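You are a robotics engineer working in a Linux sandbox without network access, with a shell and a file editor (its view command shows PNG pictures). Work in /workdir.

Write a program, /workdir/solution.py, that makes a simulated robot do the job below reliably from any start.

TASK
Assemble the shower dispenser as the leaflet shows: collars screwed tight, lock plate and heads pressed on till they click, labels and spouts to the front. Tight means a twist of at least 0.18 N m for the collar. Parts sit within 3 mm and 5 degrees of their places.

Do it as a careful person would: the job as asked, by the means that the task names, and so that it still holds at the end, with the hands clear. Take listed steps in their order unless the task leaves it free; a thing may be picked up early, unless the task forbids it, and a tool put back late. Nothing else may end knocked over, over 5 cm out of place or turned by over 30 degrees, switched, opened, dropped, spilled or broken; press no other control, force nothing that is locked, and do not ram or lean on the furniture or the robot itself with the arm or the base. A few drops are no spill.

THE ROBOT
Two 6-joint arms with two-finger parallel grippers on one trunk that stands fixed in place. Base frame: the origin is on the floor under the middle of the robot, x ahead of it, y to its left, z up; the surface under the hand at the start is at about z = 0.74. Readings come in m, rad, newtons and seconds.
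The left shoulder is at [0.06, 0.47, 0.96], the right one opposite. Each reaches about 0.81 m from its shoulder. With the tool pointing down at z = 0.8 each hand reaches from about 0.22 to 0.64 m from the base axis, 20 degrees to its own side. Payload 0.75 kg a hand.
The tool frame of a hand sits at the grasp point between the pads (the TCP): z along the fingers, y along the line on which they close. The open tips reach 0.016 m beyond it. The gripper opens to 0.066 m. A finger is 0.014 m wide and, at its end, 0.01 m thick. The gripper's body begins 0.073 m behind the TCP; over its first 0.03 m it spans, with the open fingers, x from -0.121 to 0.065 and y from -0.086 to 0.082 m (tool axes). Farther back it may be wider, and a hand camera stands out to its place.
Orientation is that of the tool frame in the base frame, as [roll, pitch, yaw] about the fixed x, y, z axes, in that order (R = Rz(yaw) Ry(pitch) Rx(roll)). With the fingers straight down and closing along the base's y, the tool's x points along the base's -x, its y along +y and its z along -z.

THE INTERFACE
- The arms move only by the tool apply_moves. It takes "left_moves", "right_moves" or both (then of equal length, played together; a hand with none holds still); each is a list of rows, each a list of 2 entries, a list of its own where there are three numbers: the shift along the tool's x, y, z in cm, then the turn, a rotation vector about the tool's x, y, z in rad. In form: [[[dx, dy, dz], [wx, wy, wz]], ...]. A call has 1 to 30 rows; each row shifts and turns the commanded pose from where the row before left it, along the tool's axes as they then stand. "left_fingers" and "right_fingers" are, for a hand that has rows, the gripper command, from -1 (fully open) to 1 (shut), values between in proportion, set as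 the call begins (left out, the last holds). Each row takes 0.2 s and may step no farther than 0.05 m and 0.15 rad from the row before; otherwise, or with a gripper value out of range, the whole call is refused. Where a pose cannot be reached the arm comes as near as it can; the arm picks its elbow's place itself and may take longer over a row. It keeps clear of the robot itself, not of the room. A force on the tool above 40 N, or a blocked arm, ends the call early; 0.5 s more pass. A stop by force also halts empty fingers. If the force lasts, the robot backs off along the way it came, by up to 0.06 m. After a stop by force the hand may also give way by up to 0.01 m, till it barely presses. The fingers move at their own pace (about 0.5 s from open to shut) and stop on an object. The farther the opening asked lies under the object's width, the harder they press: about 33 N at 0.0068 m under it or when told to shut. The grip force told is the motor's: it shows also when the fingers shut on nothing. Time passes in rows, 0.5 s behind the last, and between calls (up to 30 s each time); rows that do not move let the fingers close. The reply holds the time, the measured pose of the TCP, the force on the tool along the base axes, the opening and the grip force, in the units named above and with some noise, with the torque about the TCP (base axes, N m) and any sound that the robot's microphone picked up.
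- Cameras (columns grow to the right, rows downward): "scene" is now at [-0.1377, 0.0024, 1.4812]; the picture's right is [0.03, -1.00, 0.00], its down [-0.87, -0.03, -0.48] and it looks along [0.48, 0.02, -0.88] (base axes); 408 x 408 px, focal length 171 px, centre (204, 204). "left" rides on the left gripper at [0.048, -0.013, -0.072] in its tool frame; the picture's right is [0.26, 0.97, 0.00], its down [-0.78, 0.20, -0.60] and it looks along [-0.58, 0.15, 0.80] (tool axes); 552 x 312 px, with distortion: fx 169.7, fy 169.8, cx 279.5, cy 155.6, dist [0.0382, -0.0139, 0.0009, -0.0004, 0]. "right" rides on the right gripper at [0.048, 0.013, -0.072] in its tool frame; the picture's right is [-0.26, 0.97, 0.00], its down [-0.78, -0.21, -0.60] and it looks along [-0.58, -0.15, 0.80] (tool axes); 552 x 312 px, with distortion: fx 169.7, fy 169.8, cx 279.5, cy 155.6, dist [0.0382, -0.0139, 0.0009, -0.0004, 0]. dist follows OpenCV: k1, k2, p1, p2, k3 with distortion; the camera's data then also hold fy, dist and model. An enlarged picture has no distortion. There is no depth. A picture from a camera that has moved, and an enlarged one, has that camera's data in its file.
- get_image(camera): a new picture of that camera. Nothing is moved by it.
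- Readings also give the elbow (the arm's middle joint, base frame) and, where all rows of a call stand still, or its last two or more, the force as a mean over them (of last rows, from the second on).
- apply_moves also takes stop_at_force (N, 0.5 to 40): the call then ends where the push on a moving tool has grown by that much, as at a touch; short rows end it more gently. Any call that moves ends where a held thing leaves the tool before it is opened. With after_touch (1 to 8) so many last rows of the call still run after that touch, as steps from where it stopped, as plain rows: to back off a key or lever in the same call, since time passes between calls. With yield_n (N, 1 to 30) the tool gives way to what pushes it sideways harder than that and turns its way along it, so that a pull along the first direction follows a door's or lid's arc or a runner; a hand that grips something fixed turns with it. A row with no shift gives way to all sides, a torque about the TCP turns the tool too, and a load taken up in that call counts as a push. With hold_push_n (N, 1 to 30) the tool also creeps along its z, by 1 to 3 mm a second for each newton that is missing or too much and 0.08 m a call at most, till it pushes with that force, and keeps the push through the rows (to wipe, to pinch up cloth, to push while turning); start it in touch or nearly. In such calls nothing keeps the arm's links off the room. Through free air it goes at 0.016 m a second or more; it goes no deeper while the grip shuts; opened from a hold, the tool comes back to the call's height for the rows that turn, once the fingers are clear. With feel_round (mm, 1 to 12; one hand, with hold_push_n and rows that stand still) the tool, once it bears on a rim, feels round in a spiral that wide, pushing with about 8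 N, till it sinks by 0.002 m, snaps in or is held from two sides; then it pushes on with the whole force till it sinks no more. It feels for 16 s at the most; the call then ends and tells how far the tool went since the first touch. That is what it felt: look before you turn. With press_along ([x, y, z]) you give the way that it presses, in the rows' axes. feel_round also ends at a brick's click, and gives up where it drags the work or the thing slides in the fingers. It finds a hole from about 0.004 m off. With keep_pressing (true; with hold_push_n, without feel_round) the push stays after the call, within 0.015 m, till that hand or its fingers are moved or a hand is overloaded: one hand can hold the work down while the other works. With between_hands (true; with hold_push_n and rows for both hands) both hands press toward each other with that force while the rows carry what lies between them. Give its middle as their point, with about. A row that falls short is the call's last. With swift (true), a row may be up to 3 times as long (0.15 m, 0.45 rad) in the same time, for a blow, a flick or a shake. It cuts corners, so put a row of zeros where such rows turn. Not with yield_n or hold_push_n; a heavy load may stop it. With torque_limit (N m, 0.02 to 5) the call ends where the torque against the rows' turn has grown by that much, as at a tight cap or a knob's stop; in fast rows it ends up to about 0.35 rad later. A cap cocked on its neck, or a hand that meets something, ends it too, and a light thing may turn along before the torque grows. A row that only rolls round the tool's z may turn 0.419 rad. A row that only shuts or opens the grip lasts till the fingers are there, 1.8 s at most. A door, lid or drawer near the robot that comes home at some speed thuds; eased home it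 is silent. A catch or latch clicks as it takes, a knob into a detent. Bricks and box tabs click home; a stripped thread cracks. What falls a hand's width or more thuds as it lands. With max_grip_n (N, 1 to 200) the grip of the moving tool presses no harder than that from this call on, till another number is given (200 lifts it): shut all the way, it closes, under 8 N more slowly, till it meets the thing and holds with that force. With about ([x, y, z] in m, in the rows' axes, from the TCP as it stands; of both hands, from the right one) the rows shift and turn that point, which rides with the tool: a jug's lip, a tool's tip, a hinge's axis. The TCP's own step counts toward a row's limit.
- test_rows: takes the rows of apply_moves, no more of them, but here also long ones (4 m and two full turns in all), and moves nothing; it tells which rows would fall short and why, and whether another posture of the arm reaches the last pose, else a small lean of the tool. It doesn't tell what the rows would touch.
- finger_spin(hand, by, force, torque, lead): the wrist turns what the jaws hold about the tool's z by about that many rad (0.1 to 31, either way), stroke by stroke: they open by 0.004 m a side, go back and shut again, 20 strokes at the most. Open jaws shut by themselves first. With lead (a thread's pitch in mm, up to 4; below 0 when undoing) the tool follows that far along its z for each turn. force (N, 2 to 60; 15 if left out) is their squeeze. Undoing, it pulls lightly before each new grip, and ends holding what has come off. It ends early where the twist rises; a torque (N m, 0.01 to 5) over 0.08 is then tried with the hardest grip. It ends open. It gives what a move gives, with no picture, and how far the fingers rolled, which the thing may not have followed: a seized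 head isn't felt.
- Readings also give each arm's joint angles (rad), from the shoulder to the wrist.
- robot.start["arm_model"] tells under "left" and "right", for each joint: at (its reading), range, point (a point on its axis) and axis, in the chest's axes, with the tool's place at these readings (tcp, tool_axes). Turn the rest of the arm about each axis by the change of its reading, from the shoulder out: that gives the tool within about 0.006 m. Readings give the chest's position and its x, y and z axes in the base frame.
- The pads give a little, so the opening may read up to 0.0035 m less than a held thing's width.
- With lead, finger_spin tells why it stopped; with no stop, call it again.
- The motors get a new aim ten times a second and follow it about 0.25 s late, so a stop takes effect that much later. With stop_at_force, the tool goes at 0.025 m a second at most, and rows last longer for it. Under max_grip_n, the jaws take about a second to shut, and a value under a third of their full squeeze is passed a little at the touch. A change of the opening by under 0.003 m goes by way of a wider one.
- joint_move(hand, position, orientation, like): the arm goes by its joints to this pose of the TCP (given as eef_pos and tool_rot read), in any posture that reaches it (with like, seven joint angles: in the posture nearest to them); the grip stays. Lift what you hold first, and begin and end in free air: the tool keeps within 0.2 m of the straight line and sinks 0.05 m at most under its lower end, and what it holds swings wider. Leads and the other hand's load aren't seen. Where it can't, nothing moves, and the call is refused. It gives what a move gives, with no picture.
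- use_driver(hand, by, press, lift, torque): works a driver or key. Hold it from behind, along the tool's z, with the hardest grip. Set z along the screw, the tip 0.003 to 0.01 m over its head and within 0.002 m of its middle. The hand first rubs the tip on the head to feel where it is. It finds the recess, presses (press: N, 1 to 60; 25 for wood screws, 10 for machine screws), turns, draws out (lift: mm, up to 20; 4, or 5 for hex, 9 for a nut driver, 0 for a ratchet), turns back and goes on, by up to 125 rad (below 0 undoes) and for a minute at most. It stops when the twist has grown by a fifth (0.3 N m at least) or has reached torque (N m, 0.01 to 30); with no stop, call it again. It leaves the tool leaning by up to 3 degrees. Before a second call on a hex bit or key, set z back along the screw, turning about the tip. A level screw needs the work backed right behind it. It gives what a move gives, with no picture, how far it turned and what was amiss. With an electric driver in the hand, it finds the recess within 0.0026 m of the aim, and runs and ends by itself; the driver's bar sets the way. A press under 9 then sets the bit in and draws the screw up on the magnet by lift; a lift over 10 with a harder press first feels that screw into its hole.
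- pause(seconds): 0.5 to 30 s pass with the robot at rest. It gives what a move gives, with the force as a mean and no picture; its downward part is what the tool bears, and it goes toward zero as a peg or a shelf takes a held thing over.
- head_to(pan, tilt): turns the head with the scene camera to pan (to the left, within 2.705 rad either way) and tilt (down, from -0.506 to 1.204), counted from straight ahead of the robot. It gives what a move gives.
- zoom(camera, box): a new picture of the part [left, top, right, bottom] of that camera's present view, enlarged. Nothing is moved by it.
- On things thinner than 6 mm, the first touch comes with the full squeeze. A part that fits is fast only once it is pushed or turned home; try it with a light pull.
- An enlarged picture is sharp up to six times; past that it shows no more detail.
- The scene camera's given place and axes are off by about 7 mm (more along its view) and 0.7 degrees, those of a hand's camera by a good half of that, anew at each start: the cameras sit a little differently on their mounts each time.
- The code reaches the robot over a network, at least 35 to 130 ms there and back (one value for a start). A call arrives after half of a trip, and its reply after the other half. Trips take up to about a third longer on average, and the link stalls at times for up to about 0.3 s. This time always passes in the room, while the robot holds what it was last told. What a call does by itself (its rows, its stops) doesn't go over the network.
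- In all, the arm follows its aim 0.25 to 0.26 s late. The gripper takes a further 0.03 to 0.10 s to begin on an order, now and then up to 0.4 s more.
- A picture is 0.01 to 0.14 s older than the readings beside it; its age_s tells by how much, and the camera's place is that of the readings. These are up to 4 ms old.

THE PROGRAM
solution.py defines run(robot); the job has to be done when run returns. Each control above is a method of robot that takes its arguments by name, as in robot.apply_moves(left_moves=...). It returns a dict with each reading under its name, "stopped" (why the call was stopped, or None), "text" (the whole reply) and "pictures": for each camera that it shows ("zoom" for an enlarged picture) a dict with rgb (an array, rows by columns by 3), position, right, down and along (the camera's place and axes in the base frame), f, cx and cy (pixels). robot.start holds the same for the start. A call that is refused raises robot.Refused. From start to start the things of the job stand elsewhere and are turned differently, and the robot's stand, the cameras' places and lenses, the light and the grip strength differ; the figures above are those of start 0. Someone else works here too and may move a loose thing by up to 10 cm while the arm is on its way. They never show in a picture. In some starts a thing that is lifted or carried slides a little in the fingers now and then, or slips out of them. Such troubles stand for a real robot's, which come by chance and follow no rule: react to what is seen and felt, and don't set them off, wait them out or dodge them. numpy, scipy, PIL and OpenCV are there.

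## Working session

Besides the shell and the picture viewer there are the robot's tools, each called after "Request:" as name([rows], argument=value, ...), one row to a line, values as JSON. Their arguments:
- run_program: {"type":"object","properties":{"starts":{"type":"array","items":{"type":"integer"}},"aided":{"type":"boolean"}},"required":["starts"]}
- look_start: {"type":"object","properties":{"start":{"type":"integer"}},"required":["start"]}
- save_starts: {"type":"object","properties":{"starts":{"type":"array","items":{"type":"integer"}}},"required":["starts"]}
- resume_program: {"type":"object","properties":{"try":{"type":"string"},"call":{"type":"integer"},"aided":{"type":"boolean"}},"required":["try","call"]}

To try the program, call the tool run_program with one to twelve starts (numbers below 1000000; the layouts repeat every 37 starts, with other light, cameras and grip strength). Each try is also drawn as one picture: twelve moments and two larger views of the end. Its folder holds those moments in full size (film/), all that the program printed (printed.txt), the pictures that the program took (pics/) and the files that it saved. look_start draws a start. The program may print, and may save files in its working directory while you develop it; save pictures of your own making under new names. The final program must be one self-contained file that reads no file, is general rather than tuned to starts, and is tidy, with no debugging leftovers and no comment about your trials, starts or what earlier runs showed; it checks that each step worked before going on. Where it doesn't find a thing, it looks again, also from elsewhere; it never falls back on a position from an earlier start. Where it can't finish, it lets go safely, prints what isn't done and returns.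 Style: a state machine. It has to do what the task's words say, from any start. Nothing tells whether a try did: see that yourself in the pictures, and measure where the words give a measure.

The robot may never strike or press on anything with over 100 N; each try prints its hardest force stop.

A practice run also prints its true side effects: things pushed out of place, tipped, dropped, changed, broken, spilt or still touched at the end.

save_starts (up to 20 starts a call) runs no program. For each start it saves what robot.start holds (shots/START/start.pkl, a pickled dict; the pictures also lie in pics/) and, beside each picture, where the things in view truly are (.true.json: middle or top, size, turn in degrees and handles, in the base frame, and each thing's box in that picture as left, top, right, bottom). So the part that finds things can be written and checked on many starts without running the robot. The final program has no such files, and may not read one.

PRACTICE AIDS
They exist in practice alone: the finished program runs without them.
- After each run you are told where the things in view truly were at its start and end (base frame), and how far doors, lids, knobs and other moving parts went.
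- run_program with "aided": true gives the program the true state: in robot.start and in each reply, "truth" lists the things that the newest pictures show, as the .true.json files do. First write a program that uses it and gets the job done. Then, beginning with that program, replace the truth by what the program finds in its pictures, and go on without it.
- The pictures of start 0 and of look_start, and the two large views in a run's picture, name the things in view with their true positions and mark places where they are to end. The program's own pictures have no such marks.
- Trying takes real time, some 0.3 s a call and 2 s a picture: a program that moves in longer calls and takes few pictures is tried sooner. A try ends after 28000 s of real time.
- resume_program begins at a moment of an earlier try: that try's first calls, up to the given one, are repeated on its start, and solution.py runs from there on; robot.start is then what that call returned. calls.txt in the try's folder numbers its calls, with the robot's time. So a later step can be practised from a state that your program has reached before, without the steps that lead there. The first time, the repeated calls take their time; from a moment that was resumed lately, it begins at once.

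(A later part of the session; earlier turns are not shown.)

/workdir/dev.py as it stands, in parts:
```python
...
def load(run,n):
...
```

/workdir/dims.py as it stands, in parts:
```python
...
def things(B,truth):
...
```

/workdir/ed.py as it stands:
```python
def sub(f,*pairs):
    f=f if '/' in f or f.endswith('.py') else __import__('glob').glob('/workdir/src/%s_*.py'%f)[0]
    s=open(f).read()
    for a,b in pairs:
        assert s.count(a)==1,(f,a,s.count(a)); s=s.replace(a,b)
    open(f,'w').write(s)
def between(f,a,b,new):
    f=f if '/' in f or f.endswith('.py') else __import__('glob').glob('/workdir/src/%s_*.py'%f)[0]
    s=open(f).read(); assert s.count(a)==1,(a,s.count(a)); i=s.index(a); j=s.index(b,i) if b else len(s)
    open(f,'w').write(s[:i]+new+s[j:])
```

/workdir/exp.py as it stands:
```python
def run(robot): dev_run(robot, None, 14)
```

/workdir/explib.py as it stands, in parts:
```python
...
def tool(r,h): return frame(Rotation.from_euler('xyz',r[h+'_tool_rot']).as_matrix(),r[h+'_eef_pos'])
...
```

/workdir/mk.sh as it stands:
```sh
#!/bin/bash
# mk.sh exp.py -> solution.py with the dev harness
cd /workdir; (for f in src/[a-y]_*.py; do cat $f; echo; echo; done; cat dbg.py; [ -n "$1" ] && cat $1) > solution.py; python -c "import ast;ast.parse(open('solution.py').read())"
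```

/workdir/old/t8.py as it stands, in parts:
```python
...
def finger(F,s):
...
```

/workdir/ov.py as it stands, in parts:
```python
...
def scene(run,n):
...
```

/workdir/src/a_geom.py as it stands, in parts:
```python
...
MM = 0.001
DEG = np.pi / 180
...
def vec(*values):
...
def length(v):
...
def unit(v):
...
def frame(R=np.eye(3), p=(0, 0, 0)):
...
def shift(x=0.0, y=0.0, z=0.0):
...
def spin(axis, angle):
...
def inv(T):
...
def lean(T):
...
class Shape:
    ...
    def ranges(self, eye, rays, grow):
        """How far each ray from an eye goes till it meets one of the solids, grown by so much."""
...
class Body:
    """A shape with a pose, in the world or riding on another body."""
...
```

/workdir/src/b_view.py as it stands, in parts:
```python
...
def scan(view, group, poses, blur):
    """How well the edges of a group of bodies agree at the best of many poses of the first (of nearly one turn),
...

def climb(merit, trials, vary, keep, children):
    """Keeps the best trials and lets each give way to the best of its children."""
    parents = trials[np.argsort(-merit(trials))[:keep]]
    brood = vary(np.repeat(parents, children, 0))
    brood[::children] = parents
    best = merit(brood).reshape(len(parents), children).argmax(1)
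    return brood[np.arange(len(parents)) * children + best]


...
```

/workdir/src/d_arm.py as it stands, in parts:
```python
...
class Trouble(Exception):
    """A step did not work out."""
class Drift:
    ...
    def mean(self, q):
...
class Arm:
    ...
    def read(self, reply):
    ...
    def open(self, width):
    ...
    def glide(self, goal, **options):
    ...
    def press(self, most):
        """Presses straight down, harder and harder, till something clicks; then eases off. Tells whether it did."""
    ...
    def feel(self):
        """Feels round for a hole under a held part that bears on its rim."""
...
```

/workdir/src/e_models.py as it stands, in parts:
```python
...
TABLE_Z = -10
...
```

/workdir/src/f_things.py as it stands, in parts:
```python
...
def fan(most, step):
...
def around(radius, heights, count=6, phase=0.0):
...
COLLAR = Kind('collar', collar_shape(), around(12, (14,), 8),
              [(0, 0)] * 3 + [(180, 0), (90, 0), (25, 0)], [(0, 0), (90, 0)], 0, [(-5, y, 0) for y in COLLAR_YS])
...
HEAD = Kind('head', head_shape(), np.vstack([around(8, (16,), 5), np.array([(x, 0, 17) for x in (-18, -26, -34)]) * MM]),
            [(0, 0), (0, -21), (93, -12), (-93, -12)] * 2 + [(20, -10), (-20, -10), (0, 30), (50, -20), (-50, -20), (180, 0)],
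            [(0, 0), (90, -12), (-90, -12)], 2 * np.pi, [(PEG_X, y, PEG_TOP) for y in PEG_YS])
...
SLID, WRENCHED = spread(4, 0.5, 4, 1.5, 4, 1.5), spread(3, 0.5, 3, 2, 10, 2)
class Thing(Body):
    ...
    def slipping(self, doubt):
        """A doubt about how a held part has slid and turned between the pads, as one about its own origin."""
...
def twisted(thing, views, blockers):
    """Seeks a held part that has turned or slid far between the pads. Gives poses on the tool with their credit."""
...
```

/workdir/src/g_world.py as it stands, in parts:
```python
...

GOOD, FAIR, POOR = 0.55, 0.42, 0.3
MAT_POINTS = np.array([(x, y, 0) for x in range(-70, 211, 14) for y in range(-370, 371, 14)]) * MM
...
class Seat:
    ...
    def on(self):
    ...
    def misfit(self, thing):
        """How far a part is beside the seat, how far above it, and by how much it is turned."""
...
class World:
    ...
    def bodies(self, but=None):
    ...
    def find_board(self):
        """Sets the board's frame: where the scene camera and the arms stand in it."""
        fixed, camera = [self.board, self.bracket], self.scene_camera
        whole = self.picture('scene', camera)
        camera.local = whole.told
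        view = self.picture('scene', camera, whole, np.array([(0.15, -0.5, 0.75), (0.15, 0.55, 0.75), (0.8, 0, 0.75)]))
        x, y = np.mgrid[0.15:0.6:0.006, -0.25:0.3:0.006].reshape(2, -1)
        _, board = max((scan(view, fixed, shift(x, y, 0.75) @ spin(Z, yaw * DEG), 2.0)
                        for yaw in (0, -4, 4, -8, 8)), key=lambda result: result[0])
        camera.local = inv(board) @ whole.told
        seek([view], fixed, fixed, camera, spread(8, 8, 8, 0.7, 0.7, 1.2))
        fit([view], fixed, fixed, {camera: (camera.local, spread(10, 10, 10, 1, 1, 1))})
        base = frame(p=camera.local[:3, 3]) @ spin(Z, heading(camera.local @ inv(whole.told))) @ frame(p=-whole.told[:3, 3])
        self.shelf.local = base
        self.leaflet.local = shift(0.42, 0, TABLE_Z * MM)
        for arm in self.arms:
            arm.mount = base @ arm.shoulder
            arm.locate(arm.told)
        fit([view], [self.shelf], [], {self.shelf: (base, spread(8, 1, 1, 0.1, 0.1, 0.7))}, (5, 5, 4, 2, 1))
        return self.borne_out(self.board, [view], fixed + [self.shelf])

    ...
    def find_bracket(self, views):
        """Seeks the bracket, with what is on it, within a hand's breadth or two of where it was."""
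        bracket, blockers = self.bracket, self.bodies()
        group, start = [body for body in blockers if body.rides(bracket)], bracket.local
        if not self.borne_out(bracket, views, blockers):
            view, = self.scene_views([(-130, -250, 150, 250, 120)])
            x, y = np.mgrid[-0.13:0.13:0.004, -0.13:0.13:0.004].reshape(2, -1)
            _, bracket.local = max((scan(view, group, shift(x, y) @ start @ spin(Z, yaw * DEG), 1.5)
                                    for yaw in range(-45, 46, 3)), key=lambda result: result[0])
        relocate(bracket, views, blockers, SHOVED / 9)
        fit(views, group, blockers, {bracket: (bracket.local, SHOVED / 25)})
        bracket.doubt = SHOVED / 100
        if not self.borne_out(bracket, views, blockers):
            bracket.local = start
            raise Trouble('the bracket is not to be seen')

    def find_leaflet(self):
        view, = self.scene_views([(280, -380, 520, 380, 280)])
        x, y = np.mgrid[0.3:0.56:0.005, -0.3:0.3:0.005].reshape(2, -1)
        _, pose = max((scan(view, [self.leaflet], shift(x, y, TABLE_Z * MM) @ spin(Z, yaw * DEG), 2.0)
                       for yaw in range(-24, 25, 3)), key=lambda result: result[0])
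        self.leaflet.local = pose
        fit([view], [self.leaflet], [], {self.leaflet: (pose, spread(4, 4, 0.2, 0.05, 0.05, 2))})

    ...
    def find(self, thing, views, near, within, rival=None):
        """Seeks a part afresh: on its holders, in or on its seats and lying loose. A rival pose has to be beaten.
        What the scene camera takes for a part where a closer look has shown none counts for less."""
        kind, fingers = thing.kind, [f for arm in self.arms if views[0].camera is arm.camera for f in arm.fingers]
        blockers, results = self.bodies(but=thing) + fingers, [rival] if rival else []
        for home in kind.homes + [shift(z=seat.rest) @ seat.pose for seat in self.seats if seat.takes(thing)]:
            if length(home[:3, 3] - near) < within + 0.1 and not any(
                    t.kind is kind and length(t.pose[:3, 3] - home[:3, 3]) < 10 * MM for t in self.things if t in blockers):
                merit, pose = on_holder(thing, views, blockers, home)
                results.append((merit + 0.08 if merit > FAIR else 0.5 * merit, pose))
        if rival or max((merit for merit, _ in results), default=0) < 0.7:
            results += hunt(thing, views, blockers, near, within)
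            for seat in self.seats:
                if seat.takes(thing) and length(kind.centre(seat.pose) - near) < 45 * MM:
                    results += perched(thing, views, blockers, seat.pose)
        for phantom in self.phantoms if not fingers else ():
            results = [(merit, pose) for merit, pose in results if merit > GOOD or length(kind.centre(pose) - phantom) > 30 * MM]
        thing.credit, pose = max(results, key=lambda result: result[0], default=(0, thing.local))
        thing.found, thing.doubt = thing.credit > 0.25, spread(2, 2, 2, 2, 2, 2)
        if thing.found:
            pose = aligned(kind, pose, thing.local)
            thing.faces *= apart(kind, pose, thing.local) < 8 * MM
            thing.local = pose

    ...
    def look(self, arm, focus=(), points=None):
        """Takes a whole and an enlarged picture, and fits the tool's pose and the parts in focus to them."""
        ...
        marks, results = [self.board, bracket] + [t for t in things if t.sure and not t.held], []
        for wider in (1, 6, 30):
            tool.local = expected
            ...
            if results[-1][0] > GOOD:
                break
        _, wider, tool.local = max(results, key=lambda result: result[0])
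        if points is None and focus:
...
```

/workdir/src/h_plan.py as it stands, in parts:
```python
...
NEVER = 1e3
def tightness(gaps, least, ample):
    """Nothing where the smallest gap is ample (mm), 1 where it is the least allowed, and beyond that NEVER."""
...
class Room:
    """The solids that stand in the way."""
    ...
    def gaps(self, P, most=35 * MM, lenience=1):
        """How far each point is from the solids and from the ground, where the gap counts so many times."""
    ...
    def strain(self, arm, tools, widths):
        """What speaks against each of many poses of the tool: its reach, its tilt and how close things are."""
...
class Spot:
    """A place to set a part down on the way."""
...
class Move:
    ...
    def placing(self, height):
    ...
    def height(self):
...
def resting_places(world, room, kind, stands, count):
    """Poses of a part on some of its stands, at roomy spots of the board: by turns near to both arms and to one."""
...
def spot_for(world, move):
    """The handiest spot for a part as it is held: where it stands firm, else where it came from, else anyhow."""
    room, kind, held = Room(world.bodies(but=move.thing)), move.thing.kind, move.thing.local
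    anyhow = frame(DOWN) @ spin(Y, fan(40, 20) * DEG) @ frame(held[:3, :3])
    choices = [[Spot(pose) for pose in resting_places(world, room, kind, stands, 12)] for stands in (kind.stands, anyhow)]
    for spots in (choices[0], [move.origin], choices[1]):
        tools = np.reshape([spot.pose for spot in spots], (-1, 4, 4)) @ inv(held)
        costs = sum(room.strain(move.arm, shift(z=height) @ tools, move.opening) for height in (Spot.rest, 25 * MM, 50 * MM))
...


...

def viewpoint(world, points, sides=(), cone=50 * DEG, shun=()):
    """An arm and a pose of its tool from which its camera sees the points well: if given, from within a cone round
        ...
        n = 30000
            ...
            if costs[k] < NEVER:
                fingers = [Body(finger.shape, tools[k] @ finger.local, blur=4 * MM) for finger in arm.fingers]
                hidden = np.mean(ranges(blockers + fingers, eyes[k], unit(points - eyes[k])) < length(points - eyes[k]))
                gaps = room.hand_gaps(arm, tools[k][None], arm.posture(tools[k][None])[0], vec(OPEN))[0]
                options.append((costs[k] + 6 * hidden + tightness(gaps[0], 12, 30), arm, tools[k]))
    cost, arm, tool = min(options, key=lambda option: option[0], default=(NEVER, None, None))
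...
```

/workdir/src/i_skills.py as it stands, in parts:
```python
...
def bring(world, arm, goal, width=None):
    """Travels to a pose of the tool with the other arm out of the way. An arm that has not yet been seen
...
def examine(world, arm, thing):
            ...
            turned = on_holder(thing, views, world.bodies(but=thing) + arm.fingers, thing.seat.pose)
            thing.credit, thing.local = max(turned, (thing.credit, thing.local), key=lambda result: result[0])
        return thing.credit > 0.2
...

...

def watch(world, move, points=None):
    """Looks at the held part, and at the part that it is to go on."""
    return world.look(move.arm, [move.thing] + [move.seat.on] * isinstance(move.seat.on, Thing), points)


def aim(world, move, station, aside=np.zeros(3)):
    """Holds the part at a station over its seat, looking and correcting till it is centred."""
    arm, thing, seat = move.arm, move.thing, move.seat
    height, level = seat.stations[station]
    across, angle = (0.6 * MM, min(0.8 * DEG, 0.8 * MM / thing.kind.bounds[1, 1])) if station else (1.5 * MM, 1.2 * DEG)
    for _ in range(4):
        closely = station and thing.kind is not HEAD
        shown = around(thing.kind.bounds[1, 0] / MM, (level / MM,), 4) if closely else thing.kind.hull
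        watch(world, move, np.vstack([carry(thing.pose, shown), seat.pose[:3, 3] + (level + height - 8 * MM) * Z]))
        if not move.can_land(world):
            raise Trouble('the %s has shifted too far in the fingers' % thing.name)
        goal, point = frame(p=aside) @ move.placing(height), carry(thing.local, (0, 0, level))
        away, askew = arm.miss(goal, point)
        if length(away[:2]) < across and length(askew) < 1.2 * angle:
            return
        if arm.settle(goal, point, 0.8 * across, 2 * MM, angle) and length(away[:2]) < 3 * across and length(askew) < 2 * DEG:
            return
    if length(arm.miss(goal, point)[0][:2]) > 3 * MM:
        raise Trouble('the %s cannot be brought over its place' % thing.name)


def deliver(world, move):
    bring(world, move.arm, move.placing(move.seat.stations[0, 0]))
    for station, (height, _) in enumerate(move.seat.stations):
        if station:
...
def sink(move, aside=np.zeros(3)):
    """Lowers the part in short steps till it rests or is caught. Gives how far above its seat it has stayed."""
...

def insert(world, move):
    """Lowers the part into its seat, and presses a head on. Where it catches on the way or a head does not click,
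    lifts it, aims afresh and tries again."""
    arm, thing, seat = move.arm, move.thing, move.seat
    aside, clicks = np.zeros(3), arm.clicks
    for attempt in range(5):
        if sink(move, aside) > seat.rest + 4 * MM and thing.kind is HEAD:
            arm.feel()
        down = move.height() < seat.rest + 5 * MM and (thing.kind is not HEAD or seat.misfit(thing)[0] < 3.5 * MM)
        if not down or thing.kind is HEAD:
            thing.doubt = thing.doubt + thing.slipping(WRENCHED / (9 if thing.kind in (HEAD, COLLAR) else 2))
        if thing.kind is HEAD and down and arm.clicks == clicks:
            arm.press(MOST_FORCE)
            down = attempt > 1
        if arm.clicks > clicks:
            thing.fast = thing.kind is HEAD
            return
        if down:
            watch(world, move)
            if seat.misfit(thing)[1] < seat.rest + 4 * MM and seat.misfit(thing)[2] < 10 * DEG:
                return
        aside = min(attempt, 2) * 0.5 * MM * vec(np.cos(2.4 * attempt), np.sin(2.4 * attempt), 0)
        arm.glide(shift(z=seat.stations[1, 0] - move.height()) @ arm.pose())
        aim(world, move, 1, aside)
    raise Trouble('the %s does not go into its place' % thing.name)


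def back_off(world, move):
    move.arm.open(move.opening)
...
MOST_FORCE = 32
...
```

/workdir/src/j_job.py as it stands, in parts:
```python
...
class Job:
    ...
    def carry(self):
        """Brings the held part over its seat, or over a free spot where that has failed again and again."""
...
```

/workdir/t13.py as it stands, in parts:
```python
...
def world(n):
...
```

View /workdir/v/a.png

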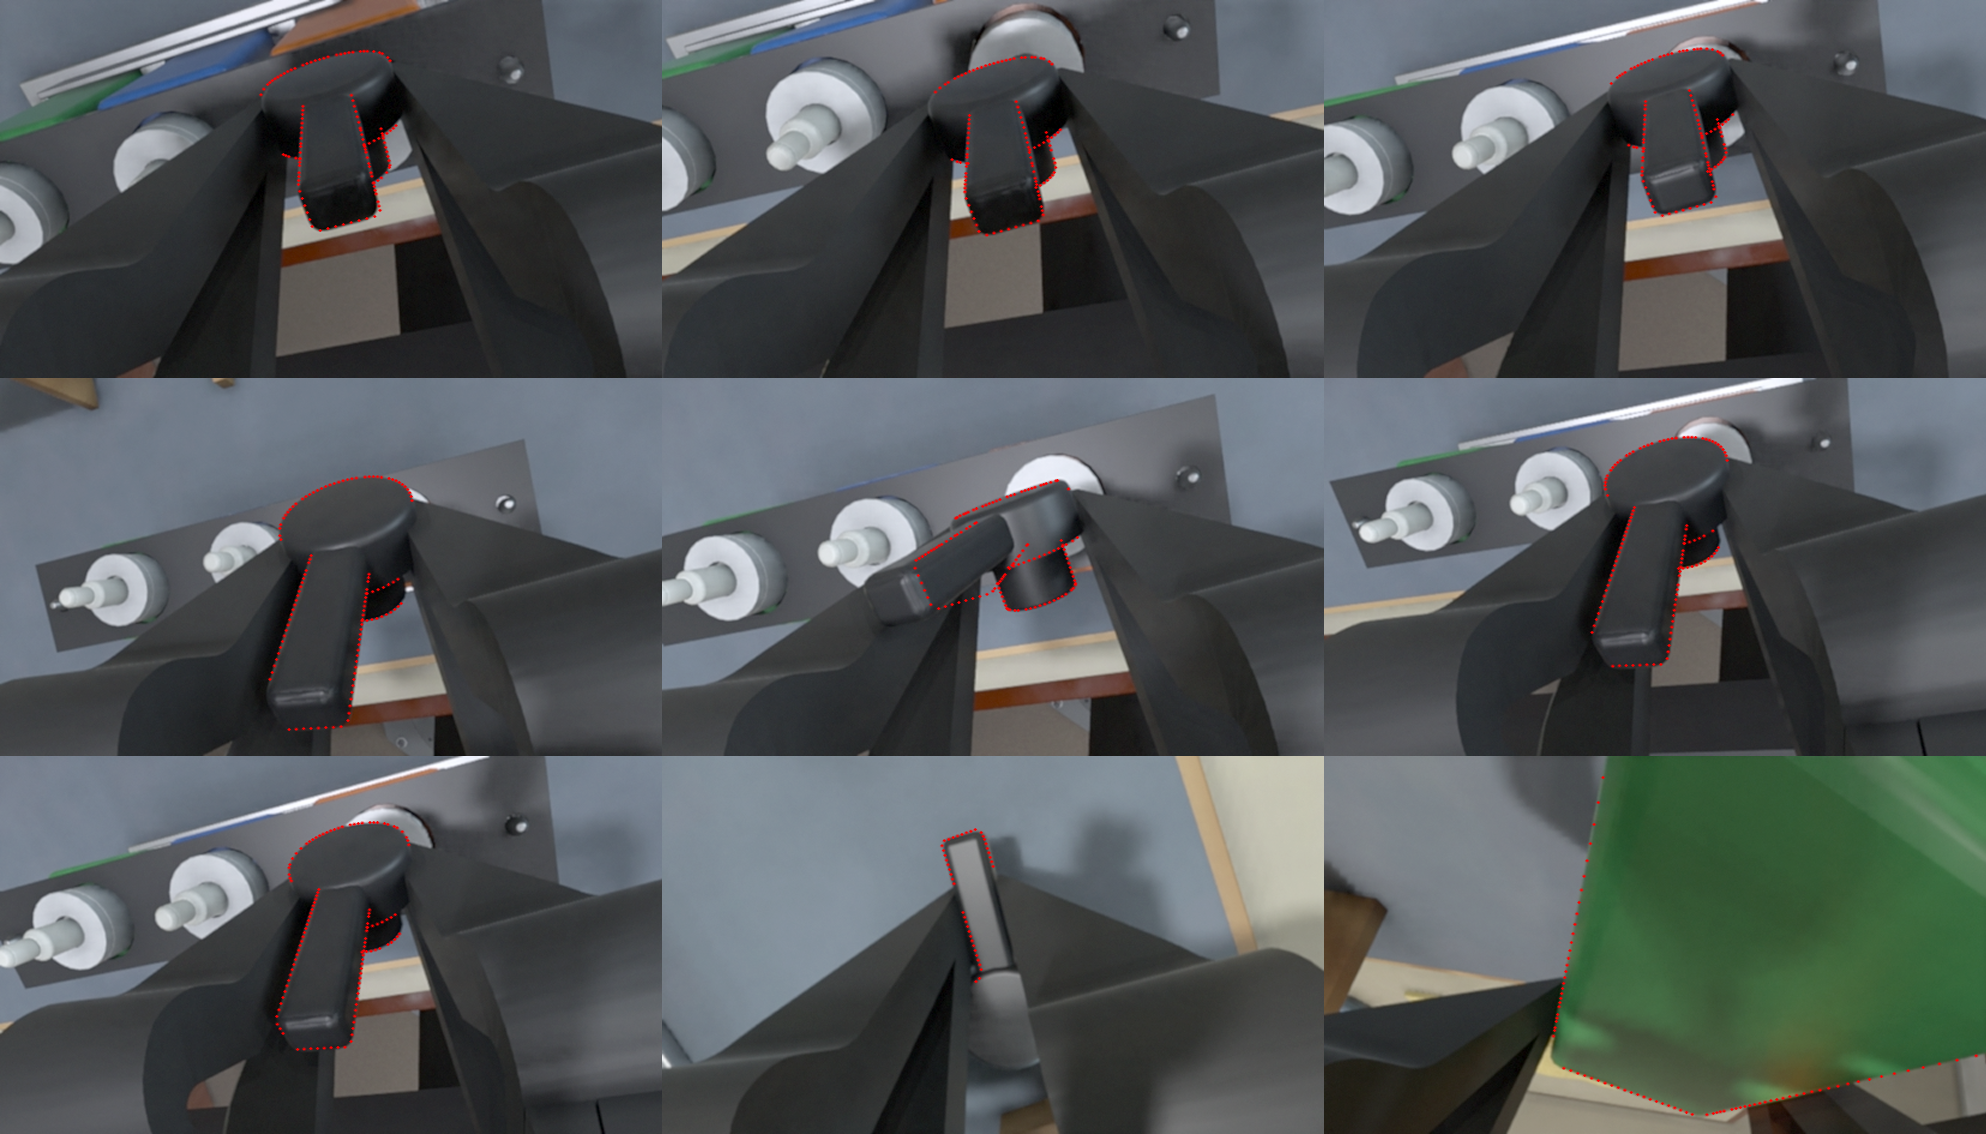

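```bash
cd /workdir; cat > e1.py <<'E'
from ed import *
sub('g',('GOOD, FAIR, POOR = 0.55, 0.42, 0.3','GOOD, FAIR, POOR = 0.55, 0.42, 0.27'))
between('i','def watch(','def aim(','''def watch(world, move, points=None):
    """Looks at the held part, and at the part that it is to go on. One that has moved far in the fingers is sought."""
    arm, thing = move.arm, move.thing
    views = world.look(arm, [thing] + [move.seat.on] * isinstance(move.seat.on, Thing), points)
    if thing.credit < POOR:
        merit, pose = likeliest(twisted(thing, views, world.bodies(but=thing) + arm.fingers))
        if merit > GOOD:
            thing.credit, thing.local, thing.doubt = merit, pose, thing.slipping(SLID / 4)
        elif isinstance(move.seat, Seat):
            raise Trouble('the %s is not to be made out in the fingers' % thing.name)


def peek(world, move):
    """Looks at a pump's stem from a little aside, as a head hides it from straight above."""
    arm, seat = move.arm, move.seat
    stem, tools = carry(seat.pose, around(5, (-6, 2, 10))), frame(p=around(30, (0,), 12)) @ move.placing(seat.stations[0, 0])
    costs = Room(world.bodies(but=move.thing)).strain(arm, tools, move.width)
    costs += [10 * hidden(arm, tool, stem, riders=[move.thing]) for tool in tools]
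    if costs.min() < NEVER:
        bring(world, arm, tools[costs.argmin()])
        world.look(arm, [seat.on], carry(seat.pose, around(14, (-18, 10))))
        return arm.glide(move.placing(seat.stations[0, 0]))
    return False


''')
sub('i',('''    bring(world, move.arm, move.placing(move.seat.stations[0, 0]))
    for station''','''    if not (move.seat in world.steps[-1] and peek(world, move)):
        bring(world, move.arm, move.placing(move.seat.stations[0, 0]))
    for station'''))
between('i','def insert(','def back_off(','''def insert(world, move):
    """Lowers the part into its seat, and presses a head on once it is seen to be there. Where it catches on the way
    or a head does not click, lifts it, aims afresh and tries again."""
    arm, thing, seat = move.arm, move.thing, move.seat
    aside, clicks, snaps = np.zeros(3), arm.clicks, thing.kind is HEAD
    for attempt in range(5):
        if sink(move, aside) > seat.rest + 4 * MM and snaps and attempt:
            arm.feel()
        down = move.height() < seat.rest + 5 * MM
        if snaps or not down:
            thing.doubt = thing.doubt + thing.slipping(WRENCHED / (9 if thing.kind in (HEAD, COLLAR) else 2))
        if down and arm.clicks == clicks:
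            watch(world, move)
            beside, above, askew = seat.misfit(thing)
            down = above < seat.rest + 4 * MM and askew < 10 * DEG and not (snaps and beside > 3.5 * MM)
            if down and snaps:
                arm.press(MOST_FORCE)
                down = attempt > 1
        if down or arm.clicks > clicks:
            thing.fast = snaps and arm.clicks > clicks
            return
        aside = min(attempt, 2) * 0.5 * MM * vec(np.cos(2.4 * attempt), np.sin(2.4 * attempt), 0)
        arm.glide(shift(z=seat.stations[1, 0] - move.height()) @ arm.pose())
        aim(world, move, 1, aside)
    raise Trouble('the %s does not go into its place' % thing.name)


''')
sub('i',("thing.credit, thing.local = max(turned, (thing.credit, thing.local), key=lambda result: result[0])","thing.credit, thing.local = likeliest([turned, (thing.credit, thing.local)])"))
sub('h',('''    """The handiest spot for a part as it is held: where it stands firm, else where it came from, else anyhow."""''',
'''    """The handiest spot for a part as it is held: where it stands firm, else where it came from, else anyhow, and as
    low as the fingers let it come."""'''),
('''    choices = [[Spot(pose) for pose in resting_places(world, room, kind, stands, 12)] for stands in (kind.stands, anyhow)]
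    for spots in (choices[0], [move.origin], choices[1]):
''','''    firm, loose = (resting_places(world, room, kind, stands, 12) for stands in (kind.stands, anyhow))
    makeshifts = [[Spot(shift(z=lift * MM) @ pose) for pose in loose] for lift in (0, 6, 12, 24)]
    for spots in [[Spot(pose) for pose in firm], [move.origin]] + makeshifts:
'''),
('''                fingers = [Body(finger.shape, tools[k] @ finger.local, blur=4 * MM) for finger in arm.fingers]
                hidden = np.mean(ranges(blockers + fingers, eyes[k], unit(points - eyes[k])) < length(points - eyes[k]))
''',''),
('options.append((costs[k] + 6 * hidden + tightness(gaps[0], 12, 30), arm, tools[k]))','options.append((costs[k] + 6 * hidden(arm, tools[k], points, blockers) + tightness(gaps[0], 12, 30), arm, tools[k]))'),
('''def viewpoint(''','''def hidden(arm, tool, points, blockers=(), riders=()):
    """The share of some points that the camera would not see with the tool at a pose."""
    eye = (tool @ arm.camera.local)[:3, 3]
    near = [Body(body.shape, tool @ body.local, blur=4 * MM) for body in [*arm.fingers, *riders]]
    return np.mean(ranges([*blockers, *near], eye, unit(points - eye)) < length(points - eye))


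def viewpoint('''))
sub('b',('''def climb(''','''def likeliest(results):
    """Of pairs of a merit and a pose, the best."""
    return max(results, key=lambda result: result[0], default=(0, None))


def climb('''))
sub('g',('''        _, board = max((scan(view, fixed, shift(x, y, 0.75) @ spin(Z, yaw * DEG), 2.0)
                        for yaw in (0, -4, 4, -8, 8)), key=lambda result: result[0])
''','''        _, board = likeliest(scan(view, fixed, shift(x, y, 0.75) @ spin(Z, yaw), 2.0) for yaw in fan(8, 4) * DEG)
'''),('''            _, bracket.local = max((scan(view, group, shift(x, y) @ start @ spin(Z, yaw * DEG), 1.5)
                                    for yaw in range(-45, 46, 3)), key=lambda result: result[0])
''','''            _, bracket.local = likeliest(scan(view, group, shift(x, y) @ start @ spin(Z, yaw), 1.5) for yaw in fan(45, 3) * DEG)
'''),('''        _, pose = max((scan(view, [self.leaflet], shift(x, y, TABLE_Z * MM) @ spin(Z, yaw * DEG), 2.0)
                       for yaw in range(-24, 25, 3)), key=lambda result: result[0])
''','''        _, pose = likeliest(scan(view, [self.leaflet], shift(x, y, TABLE_Z * MM) @ spin(Z, yaw), 2.0) for yaw in fan(24, 3) * DEG)
'''),('''thing.credit, pose = max(results, key=lambda result: result[0], default=(0, thing.local))''','''thing.credit, pose = likeliest(results)'''),
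('''if rival or max((merit for merit, _ in results), default=0) < 0.7:''','''if rival or likeliest(results)[0] < 0.7:'''),
('''_, wider, tool.local = max(results, key=lambda result: result[0])''','''_, wider, tool.local = max(results, key=lambda result: result[0])'''))
E
python e1.py; ./mk.sh exp.py; cat > t47.py <<'E'
exec(open('ov.py').read().split("if __name__")[0])
import glob
# peek visibility over recorded head carries; spot_for at the 113 end
for run in ['034_start113','034_start83','034_start92','034_start209','033_start99']:
    last=None
    for f in sorted(glob.glob('runs/%s/L*.pkl'%run))[-60:]:
        n=int(f[-7:-4]); d=pickle.load(open(f,'rb'))
        if len(d['focus'])!=2 or d['focus'][0]<10 or d['focus']==last: continue
        last=d['focus']; d,w,arm,views=scene(run,n); t=w.things[d['focus'][0]]; seat=[s for s in w.steps[-1] if s.on is w.things[d['focus'][1]]][0]
        T=shift(z=.042)@seat.pose@inv(t.local)
        stem, tools = carry(seat.pose, around(5, (-6, 2, 10))), frame(p=around(30, (0,), 12)) @ T
        c=Room(w.bodies(but=t)).strain(arm,tools,.0245); h=np.array([hidden(arm,x,stem,riders=[t]) for x in tools]); k=(c+10*h).argmin()
        print(run,n,'tilt %.0f'%(180-lean(T)/DEG),'straight %.2f'%hidden(arm,T,stem,riders=[t]),'peek %.2f cost %.1f'%(h[k],c[k]),inv(T)[:3,:3]@(tools[k]-T)[:3,3]*1e3)
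d,w,arm,views=scene('034_start113',134); t=w.things[d['focus'][0]]
class M: pass
m=M(); m.thing=t; m.arm=arm; m.opening=.04; m.failures=2; m.origin=Spot(t.kind.homes[0])
s=spot_for(w,m); print(s.pose.round(3))
t.credit,t.local=likeliest(twisted(t,[setattr(v,'mat',w.mats['scene']) or v for v in views],w.bodies(but=t)+arm.fingers)); print(t.credit)
s=spot_for(w,m); print(s.pose.round(3))
E
python t47.py
```

```text
034_start113 116 tilt 11 straight 0.94 peek 0.00 cost 0.0 [-25.07  15.7   -4.97]
034_start83 113 tilt 0 straight 0.28 peek 0.00 cost 0.0 [ -0.3  -30.     0.11]
034_start83 118 tilt 10 straight 0.94 peek 0.00 cost 0.0 [-14.97 -25.87  -2.58]
034_start83 123 tilt 1 straight 0.28 peek 0.00 cost 0.0 [ -7.44 -29.06   0.09]
034_start92 107 tilt 0 straight 0.39 peek 0.00 cost 0.0 [ -6.84 -29.21   0.11]
034_start92 112 tilt 1 straight 0.39 peek 0.00 cost 0.0 [-30.    -0.43  -0.21]
034_start92 119 tilt 20 straight 1.00 peek 0.00 cost 0.1 [-28.06   1.6  -10.48]
034_start209 133 tilt 19 straight 1.00 peek 0.00 cost 0.1 [-27.29   7.9   -9.64]
034_start209 141 tilt 40 straight 1.00 peek 0.50 cost 0.6 [21.89  8.33 18.74]
034_start209 153 tilt 10 straight 0.06 peek 0.00 cost 0.2 [-20.75  21.31   3.92]
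033_start99 110 tilt 10 straight 0.94 peek 0.00 cost 0.0 [-29.49   0.88  -5.45]
033_start99 116 tilt 0 straight 0.33 peek 0.00 cost 0.0 [ -6.81 -29.22  -0.06]
033_start99 135 tilt 20 straight 1.00 peek 0.00 cost 0.1 [-24.58 -14.71  -8.91]
[[ 0.47 -0.06  0.88 -0.03]
 [-0.    1.    0.07 -0.23]
 [-0.88 -0.04  0.47  0.01]
 [ 0.    0.    0.    1.  ]]
0.7529996227037163
[[-0.23  0.96  0.13 -0.01]
 [ 0.58  0.25 -0.77 -0.31]
 [-0.78 -0.11 -0.62  0.02]
 [ 0.    0.    0.    1.  ]]
```

```bash
cd /workdir; mkdir -p bak/s10; cp src/* bak/s10/
```

```text
(no output)
```

Request:
run_program(starts=[44,49,89,53], aided=true)

```text
start 44: the program ran to its end; ended at 1566 s after 1359 calls; force stops 1, the hardest at 40 N; side effects: none; picture: runs/035_start44/film.png
truly, at the start (base frame, m): shampoo bottle middle [0.443, 0.345, 0.803], turned 104.0 degrees; pump middle [0.565, 0.29, 0.816], turned -90.0 degrees; conditioner bottle middle [0.475, 0.189, 0.803], turned 130.0 degrees; body wash bottle middle [0.376, 0.166, 0.803], turned 43.0 degrees; collar middle [0.39, -0.205, 0.758], turned -90.0 degrees; pump head middle [0.541, -0.225, 0.772], turned -90.0 degrees; collar middle [0.371, -0.258, 0.758], turned 151.0 degrees; pump head middle [0.555, -0.273, 0.761], turned 77.0 degrees; collar middle [0.39, -0.325, 0.758], turned -90.0 degrees; pump head middle [0.541, -0.345, 0.772], turned -90.0 degrees; lock plate middle [0.56, -0.04, 0.766], turned -90.0 degrees; dispenser bracket middle [0.395, -0.01, 0.806], turned -90.0 degrees; yellow cloth middle [0.469, 0.515, 0.746]; dispenser parts board middle [0.465, -0.01, 0.792], turned -90.0 degrees
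truly, at the end (base frame, m): shampoo bottle middle [0.399, 0.055, 0.811], turned -90.0 degrees; pump middle [0.4, -0.009, 0.836], turned 7.0 degrees; conditioner bottle middle [0.4, -0.009, 0.811], turned -90.0 degrees; body wash bottle middle [0.4, -0.073, 0.811], turned -90.0 degrees; pump middle [0.399, -0.072, 0.836], turned -149.0 degrees; collar middle [0.399, 0.055, 0.862], turned -23.0 degrees; pump head middle [0.386, -0.009, 0.896], turned -90.0 degrees; collar middle [0.4, -0.073, 0.862], turned -25.0 degrees; pump head middle [0.385, 0.055, 0.896], turned -91.0 degrees; collar middle [0.4, -0.009, 0.862], turned -126.0 degrees; pump head middle [0.385, -0.072, 0.896], turned -89.0 degrees; lock plate middle [0.4, -0.009, 0.854], turned -90.0 degrees
Trouble: the right camera does not show the board and the bracket where they were.
Trouble: the plate does not go into its place.
The dispenser is assembled.

start 49: the program ran to its end; ended at 1363 s after 1123 calls; force stops 0; side effects: none; picture: runs/035_start49/film.png
truly, at the start (base frame, m): shampoo bottle middle [0.33, 0.405, 0.803], turned -14.0 degrees; pump middle [0.515, 0.39, 0.816], turned -90.0 degrees; conditioner bottle middle [0.42, 0.353, 0.803], turned 59.0 degrees; pump middle [0.515, 0.33, 0.816], turned -90.0 degrees; body wash bottle middle [0.338, 0.261, 0.803], turned -128.0 degrees; pump middle [0.515, 0.27, 0.816], turned -90.0 degrees; collar middle [0.34, -0.105, 0.758], turned -90.0 degrees; pump head middle [0.492, -0.128, 0.76], turned 148.0 degrees; collar middle [0.359, -0.154, 0.758], turned -96.0 degrees; pump head middle [0.491, -0.185, 0.772], turned -90.0 degrees; collar middle [0.339, -0.237, 0.758], turned -130.0 degrees; pump head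 middle [0.491, -0.245, 0.772], turned -90.0 degrees; lock plate middle [0.51, 0.06, 0.766], turned -90.0 degrees; dispenser bracket middle [0.345, 0.09, 0.806], turned -90.0 degrees; dispenser parts board middle [0.415, 0.09, 0.792], turned -90.0 degrees; yellow cloth middle [0.419, 0.615, 0.746]
truly, at the end (base frame, m): shampoo bottle middle [0.347, 0.152, 0.811], turned -90.0 degrees; pump middle [0.348, 0.024, 0.836], turned 44.0 degrees; conditioner bottle middle [0.347, 0.088, 0.811], turned -90.0 degrees; body wash bottle middle [0.347, 0.024, 0.811], turned -90.0 degrees; pump head middle [0.334, 0.024, 0.896], turned -90.0 degrees; collar middle [0.347, 0.024, 0.862], turned -61.0 degrees; pump head middle [0.334, 0.088, 0.896], turned -89.0 degrees; collar middle [0.347, 0.088, 0.862], turned -169.0 degrees; pump head middle [0.334, 0.152, 0.896], turned -89.0 degrees; lock plate middle [0.347, 0.088, 0.854], turned -90.0 degrees; yellow cloth middle [0.419, 0.615, 0.746]
Trouble: no free way for the left hand.
Trouble: no free way for the left hand.
Trouble: no free way for the left hand.
The dispenser is assembled.

start 89: the program ran to its end; ended at 1326 s after 1037 calls; force stops 0; side effects: none; picture: runs/035_start89/film.png
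truly, at the start (base frame, m): shampoo bottle middle [0.324, 0.338, 0.803], turned 29.0 degrees; pump middle [0.565, 0.29, 0.816], turned -90.0 degrees; conditioner bottle middle [0.318, 0.181, 0.803], turned -19.0 degrees; body wash bottle middle [0.605, 0.363, 0.803], turned 66.0 degrees; collar middle [0.39, -0.205, 0.758], turned -90.0 degrees; pump head middle [0.541, -0.225, 0.772], turned -90.0 degrees; collar middle [0.39, -0.265, 0.758], turned -90.0 degrees; pump head middle [0.541, -0.285, 0.772], turned -90.0 degrees; collar middle [0.39, -0.325, 0.758], turned -90.0 degrees; pump head middle [0.571, -0.361, 0.758], turned 106.0 degrees; lock plate middle [0.56, -0.04, 0.766], turned -90.0 degrees; dispenser bracket middle [0.395, -0.01, 0.806], turned -90.0 degrees; dispenser parts board middle [0.465, -0.01, 0.792], turned -90.0 degrees; yellow cloth middle [0.469, 0.515, 0.746]
truly, at the end (base frame, m): shampoo bottle middle [0.397, 0.055, 0.811], turned -90.0 degrees; pump middle [0.396, -0.074, 0.836], turned 0.0 degrees; conditioner bottle middle [0.396, -0.009, 0.811], turned -91.0 degrees; body wash bottle middle [0.396, -0.074, 0.811], turned -90.0 degrees; pump middle [0.396, -0.009, 0.836], turned -151.0 degrees; collar middle [0.397, 0.055, 0.862], turned 5.0 degrees; pump head middle [0.382, -0.009, 0.896], turned -91.0 degrees; collar middle [0.396, -0.009, 0.862], turned -84.0 degrees; pump head middle [0.382, -0.074, 0.896], turned -90.0 degrees; collar middle [0.396, -0.074, 0.862], turned 95.0 degrees; pump head middle [0.383, 0.056, 0.896], turned -91.0 degrees; lock plate middle [0.396, -0.009, 0.854], turned -90.0 degrees
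Trouble: no free way for the left hand.
Trouble: no free way for the left hand.
Trouble: the left camera does not show the board and the bracket where they were.
The dispenser is assembled.

start 53: the program ran to its end; ended at 1226 s after 1055 calls; force stops 1, the hardest at 40 N; side effects: none; picture: runs/035_start53/film.png
truly, at the start (base frame, m): shampoo bottle middle [0.262, 0.153, 0.803], turned -85.0 degrees; conditioner bottle middle [0.435, -0.081, 0.803], turned -31.0 degrees; pump middle [0.515, 0.28, 0.816], turned -90.0 degrees; body wash bottle middle [0.437, 0.307, 0.803], turned -177.0 degrees; pump middle [0.515, 0.22, 0.816], turned -90.0 degrees; collar middle [0.34, -0.155, 0.758], turned -90.0 degrees; pump head middle [0.474, -0.186, 0.76], turned -104.0 degrees; collar middle [0.34, -0.215, 0.758], turned -90.0 degrees; pump head middle [0.491, -0.235, 0.772], turned -90.0 degrees; collar middle [0.34, -0.275, 0.758], turned -90.0 degrees; pump head middle [0.491, -0.295, 0.772], turned -90.0 degrees; lock plate middle [0.51, 0.01, 0.766], turned -90.0 degrees; dispenser bracket middle [0.345, 0.04, 0.806], turned -90.0 degrees; dispenser parts board middle [0.415, 0.04, 0.792], turned -90.0 degrees; leaflet middle [0.731, 0.09, 0.873], turned -97.0 degrees
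truly, at the end (base frame, m): shampoo bottle middle [0.345, 0.104, 0.811], turned -90.0 degrees; pump middle [0.345, 0.04, 0.836], turned -46.0 degrees; conditioner bottle middle [0.345, 0.04, 0.811], turned -90.0 degrees; pump middle [0.345, -0.024, 0.836], turned 29.0 degrees; body wash bottle middle [0.346, -0.024, 0.811], turned -90.0 degrees; pump middle [0.346, 0.104, 0.836], turned -73.0 degrees; collar middle [0.345, 0.104, 0.862], turned 17.0 degrees; pump head middle [0.332, 0.103, 0.896], turned -90.0 degrees; collar middle [0.346, -0.024, 0.862], turned -72.0 degrees; pump head middle [0.331, -0.024, 0.896], turned -89.0 degrees; collar middle [0.345, 0.04, 0.862], turned -82.0 degrees; pump head middle [0.331, 0.04, 0.896], turned -90.0 degrees; lock plate middle [0.345, 0.04, 0.854], turned -90.0 degrees; yellow cloth middle [0.419, 0.565, 0.746]
Trouble: something is in the way of the head.
Trouble: the head has shifted too far in the fingers.
The dispenser is assembled.
```

```bash
cd /workdir; for s in 44 49 89 53; do echo == $s; grep -n "TROUBLE\|stopped\|force\b" runs/035_start$s/log.txt | cut -c1-220; tail -1 runs/035_start$s/log.txt; done; cat ov.sh f.sh
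```

```text
== 44
1040:[719 876s] TROUBLE Trouble('the right camera does not show the board and the bracket where they were') 
1213:[857 983s] TROUBLE Trouble('the plate does not go into its place') 
1377:[970 1094s]     apply_moves r 2  F [-4.3 -5.7 -0.5] M 0.01 w 52.4 g 0 stopped in row 2 (right hand): the force on the tool passed its limit at 40 N (the readings are from after the stop); the commanded pose is now t
[1359 1566s] END real 2828 cpu 231
== 49
1404:[956 1176s] TROUBLE Trouble('no free way for the left hand') 
1411:[963 1176s] TROUBLE Trouble('no free way for the left hand') 
1417:[970 1176s] TROUBLE Trouble('no free way for the left hand') 
1548:[1055 1289s]     apply_moves l 2 {'hold_push_n': 12, 'feel_round': 4, 'press_along': [0.6477126787221499, -0.0010970500518213638, 0.7618839034287109]} F [ 2.7 -0.7  0.8] M 0.00 w 23.6 g 33 stopped in row 2 (left han
[1123 1363s] END real 2440 cpu 178
== 89
163:[108 151s] TROUBLE Trouble('no free way for the left hand') 
176:[119 160s] TROUBLE Trouble('no free way for the left hand') 
462:[304 371s] TROUBLE Trouble('the left camera does not show the board and the bracket where they were') 
[1037 1326s] END real 2336 cpu 160
== 53
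317:[222 237s]     apply_moves l 4 {'max_grip_n': 200, 'left_fingers': 1.0} F [-0.8  0.7 -1.1] M -0.04 w 10.8 g 33 stopped in row 1 (left hand): the force on the tool passed its limit at 40 N (the readings are from after
1291:[875 1028s] TROUBLE Trouble('something is in the way of the head') 
1316:[896 1054s] TROUBLE Trouble('the head has shifted too far in the fingers') 
[1055 1226s] END real 2203 cpu 149
#!/bin/bash
for r in "$@"; do echo "== $r"; grep "STATE\|TROUBLE\|END" runs/$r/log.txt | awk '{ if ($3=="STATE") printf "%s ", substr($4,1,4); else printf "\n%s\n", substr($0,1,140)}'; done
#!/bin/bash
# f.sh run_start from to [width]: plain log lines
awk -v a=$2 -v b=$3 '{ if (match($0,/^\[[0-9]+/)) n=substr($0,2,RLENGTH-1)+0; if (n>=a && n<=b) print }' /workdir/runs/$1/log.txt | sed 's/  */ /g; s/\[ /[/g; s/apply_moves //; s/ [0-9]*s\]/]/; s/{.[a-z]*_fingers.: [-0-9.]*} //; s/; the commanded pose.*//' | cut -c1-${4:-200}
```

```bash
cd /workdir; F() { ./f.sh "$@" | grep -v "^\[[0-9]*\] [lr] [0-9]* F.* g [0-9]* *$"; }; F 035_start44 790 860 190 | grep -v "settle\|TRUE.*TRUE" | head -60; echo; ./f.sh 035_start44 950 975 170
```

```text
[791] LOOK 105 right tool [2.3 -37.1 133.2] moved [-0.1 -0.5 0. -0.1 -0.1 0.2] board 0.72 158 br [2.6 1.9 0.2]
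[791] plate cr 0.88 c[2.1 0.2 125.6] yaw 0.4 lean 0.2 TRUE c[1. 0. 125.] yaw 0.0 tilt 1 err [1.1 0.2 0.6] inhand [-27.1 0.1 27.5 -28.8 -0.3 -49.5]
[798] glide True [0.1 0.3 -8. 0.1 -0.1 -0. ] -> [-1.5 -1.1 -4.6 -0. 0.2 0.4]
[799] glide True [-1.5 -1.1 -10. -0. 0.2 0.4] -> [-2.6 -2.8 -9.7 -0.7 0.4 0.8]
[800] glide True [0. 0. 3.8 0. 0. 0. ] -> [-1.1 1.2 0.9 0.5 -0. 0.6]
[802] LOOK 106 right tool [6.8 -34.7 134.3] moved [0.4 0. 0.5 0. 0.2 0. ] board 0.75 162 br [2.5 1.7 0.2]
[802] plate cr 0.85 c[7.6 2.5 126.5] yaw -1.1 lean 0.6 TRUE c[7. 2. 126.] yaw -1.0 tilt 1 err [0.6 0.5 0.5] inhand [-26.8 0.1 27.7 -29.5 -0.6 -49.1]
[812] LOOK 107 right tool [4.9 -34.6 135.5] moved [-0.1 -0. -0.1 0. -0.1 0. ] board 0.76 149 br [2.5 1.7 0.2]
[812] plate cr 0.87 c[4.9 2.7 128.1] yaw 0.2 lean 0.3 TRUE c[4. 3. 127.] yaw 0.0 tilt 1 err [0.9 -0.3 1.1] inhand [-26.8 0.1 27.8 -29.6 -0.5 -49.1]
[820] glide True [0.2 -0.3 -8. 0. 0. -0.2] -> [1.5 -0.6 -4.1 -0.3 0.1 -0.3]
[821] glide True [1.5 -0.6 -9.8 -0.3 0.1 -0.3] -> [0.6 -1.6 -9.5 -0.9 -0.1 -0. ]
[822] glide True [0. 0. 4.2 0. 0. 0. ] -> [2. 0.6 0.6 0.1 -0.4 0. ]
[824] LOOK 108 right tool [0.8 -33.7 134.1] moved [0.2 0.1 0.3 0.1 0.1 0.1] board 0.75 156 br [2.5 1.9 0.1]
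[824] plate cr 0.90 c[0.7 3.8 126.7] yaw 0.3 lean 0.4 TRUE c[0. 3. 126.] yaw 0.0 tilt 0 err [0.7 0.8 0.7] inhand [-26.6 0.1 28.2 -30.4 -0.4 -48.6]
[831] LOOK 109 right tool [0.7 -36.3 136.6] moved [-0.6 -0.7 -0.1 0.2 -0.1 0. ] board 0.74 146 br [2.8 1.9 -0.1]
[831] plate cr 0.90 c[0.8 1.2 129.4] yaw 0.0 lean 0.2 TRUE c[-1. 1. 128.] yaw 0.0 tilt 0 err [1.8 0.2 1.4] inhand [-26.5 0.1 28.3 -30.4 -0.4 -48.6]
[841] LOOK 110 right tool [0.8 -34.8 134.1] moved [0.5 0.9 -0.3 -0.1 0.2 -0.2] board 0.78 148 br [2.5 2.2 -0. ]
[841] plate cr 0.88 c[1.1 2.6 126.7] yaw -0.3 lean 0.3 TRUE c[0. 1. 126.] yaw 0.0 tilt 0 err [1.1 1.6 0.7] inhand [-26.6 0.1 28.2 -30.4 -0.4 -48.6]
[851] LOOK 111 right tool [0.6 -36.5 134.2] moved [-0.3 -0.3 -0.1 -0.1 0.1 0.2] board 0.76 151 br [2.5 2.2 0.1]
[851] plate cr 0.91 c[0.5 1. 126.7] yaw 0.4 lean 0.3 TRUE c[0. 0. 126.] yaw 0.0 tilt 1 err [0.5 1. 0.7] inhand [-26.5 0.1 28.3 -30.4 -0.4 -48.5]
[857] TROUBLE Trouble('the plate does not go into its place') 
[857] STATE recover plate
[858] glide True [0. 0. 30. 0. 0. 0.] -> [1.3 0.3 -0. -0.2 0.2 -0. ]
[858] STATE survey plate

[951] LOOK 123 right tool [0.7 -110.8 114.8] moved [-0.2 -0.2 -0.8 0. -0. 0.1] board 0.89 193 br [1. -0.1 -0.2]
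[951] plate cr 0.79 c[0.6 -0.2 104.8] yaw -0.0 lean 0.8 TRUE c[1. 0. 105.] yaw 0.0 tilt 0 err [-0.4 -0.2 -0.2] inhand [107.8 0.4 27.8 8.7 -0.1 -56.6]
[952] r 3 F [1.5 1.4 -0.1] M 0.00 w 63.1 g 0 
[953] r 7 F [1.4 1.4 -7.3] M -0.05 w 63.1 g 0 
[953] glide True [-0.3 -6.3 44.6 0. 0. 0. ] -> [0.4 0.3 0.7 0.1 -0.5 -0.4]
[953] STATE check plate
[955] LOOK 124 right tool [-0.7 -117.4 157.7] moved [-0.6 -0.2 -0.7 -0. -0.1 -0. ] board 0.90 216 br [1.1 -0.2 -0.3]
[955] plate cr 0.74 c[0.4 -0.5 104.7] yaw 0.0 lean 0.2 TRUE c[1. 0. 105.] yaw 0.0 tilt 0 err [-0.6 -0.5 -0.3] 
[955] MISFIT lock plate False [0.9 1.1 0.4]
[955] STATE fasten 
[956] r 8 F [-9.8 -12.1 -5.9] M 0.02 w 52.4 g 0 
[957] r 8 F [-15.1 -18.4 -8.6] M -0.01 w 52.4 g 0 
[958] r 8 F [1.3 2.2 3.8] M -0.01 w 52.4 g 0 
[958] arrived right [-0.8 -1.1 -1.8 0.4 -0.1 0.1]
[960] LOOK 125 right tool [0.2 0.8 173.8] moved [-1.1 0.2 -1.2 -0.1 0. -0. ] board 0.82 428 br [0.9 0.3 0.1]
[960] plate cr 0.77 c[0.9 0. 104.7] yaw 0.0 lean 0.2 TRUE c[1. 0. 105.] yaw 0.0 tilt 0 err [-0.1 0. -0.3] 
[960] settle True [0.7 -0.6 -0.5 0.5 -0.1 0.5] -> [0.7 -0.6 -0.5 0.5 -0.1 0.5]
[961] r 7 F [15.4 22.1 -0.1] M -0.01 w 52.4 g 0 
[961] glide True [0.7 -0.8 -42.5 0.5 -0.1 0.5] -> [-0.3 -0.7 -0.3 -0. 0.2 -0.1]
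[963] LOOK 126 right tool [0.5 0.9 131.5] moved [-0.7 0.2 -0. -0.1 0. 0. ] board 0.80 426 br [0.8 0.4 0.2]
[963] plate cr 0.71 c[1. 0.3 104.7] yaw 0.0 lean 0.1 TRUE c[1. 0. 105.] yaw 0.0 tilt 0 err [0. 0.3 -0.3] 
[963] settle True [0.5 -0.6 -0.3 0. 0.2 -0.1] -> [0.5 -0.6 -0.3 0. 0.2 -0.1]
[964] r 3 F [7.7 11.4 10.2] M -0.06 w 52.8 g 1 heard: snap
[964] glide True [0.5 -0.6 -9.3 0. 0.2 -0.1] -> [1.9 -0.1 1.5 0.1 -0.1 -0.1]
[965] r 2 F [4.7 8.7 15.1] M -0.04 w 52.3 g 0 
[965] press [0. -0.1 0. 0. -0. -0. ] F [4.7 8.7 15.1] clicks 1
[966] r 2 F [7. 12.7 20.2] M -0.07 w 52.0 g 0 
[966] press [0. -0.3 0. 0.1 -0. -0. ] F [7. 12.7 20.2] clicks 1
[967] r 2 F [-7.8 -10.2 17.6] M -0.06 w 51.5 g 0 
[967] press [-0.1 -0.5 0. 0.1 -0.1 -0. ] F [-7.8 -10.2 17.6] clicks 1
[968] r 2 F [0.7 2.7 25. ] M -0.04 w 51.6 g 0 
[968] press [-0.1 -0.4 0. 0.1 -0.1 -0. ] F [0.7 2.7 25. ] clicks 1
[969] r 2 F [3.8 5.6 29.7] M -0.03 w 51.6 g 0 
[969] press [-0.1 -0.4 -0.1 0.1 -0.1 -0. ] F [3.8 5.6 29.7] clicks 1
[970] r 2 F [-4.3 -5.7 -0.5] M 0.01 w 52.4 g 0 stopped in row 2 (right hand): the force on the tool passed its limit at 40 N (the readings are from after the stop)
[970] press [-0.2 -0.1 0.2 0.1 -0.2 -0. ] F [-4.3 -5.7 -0.5] clicks 1
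[971] r 1 F [-4. -6.1 -1.5] M 0.02 w 52.4 g 0 stops so far: 1, the hardest at 40 N
[972] r 7 F [-11.3 -15.4 -4.4] M -0.01 w 52.4 g 0 stops so far: 1, the hardest at 40 N
[972] glide True [0. 0. 45. 0. 0. 0.] -> [0.4 1. 7. 0.6 -0.4 -0.2]
[974] LOOK 127 right tool [-1.5 -1.1 159.5] moved [-0. -0.3 0.4 0.1 0. -0. ] board 0.82 424 br [0.8 0.4 0.1]
[974] plate cr 0.76 c[0.8 0.5 103.6] yaw -0.0 lean 0.2 TRUE c[1. 0. 104.] yaw 0.0 tilt 0 err [-0.2 0.5 -0.4] 
[974] MISFIT lock plate True [0. 0. 0.2]
[974] STATE survey head
[975] r 11 F [19.8 12.2 6.9] M -0.01 w 52.4 g 0 stops so far: 1, the hardest at 40 N
```

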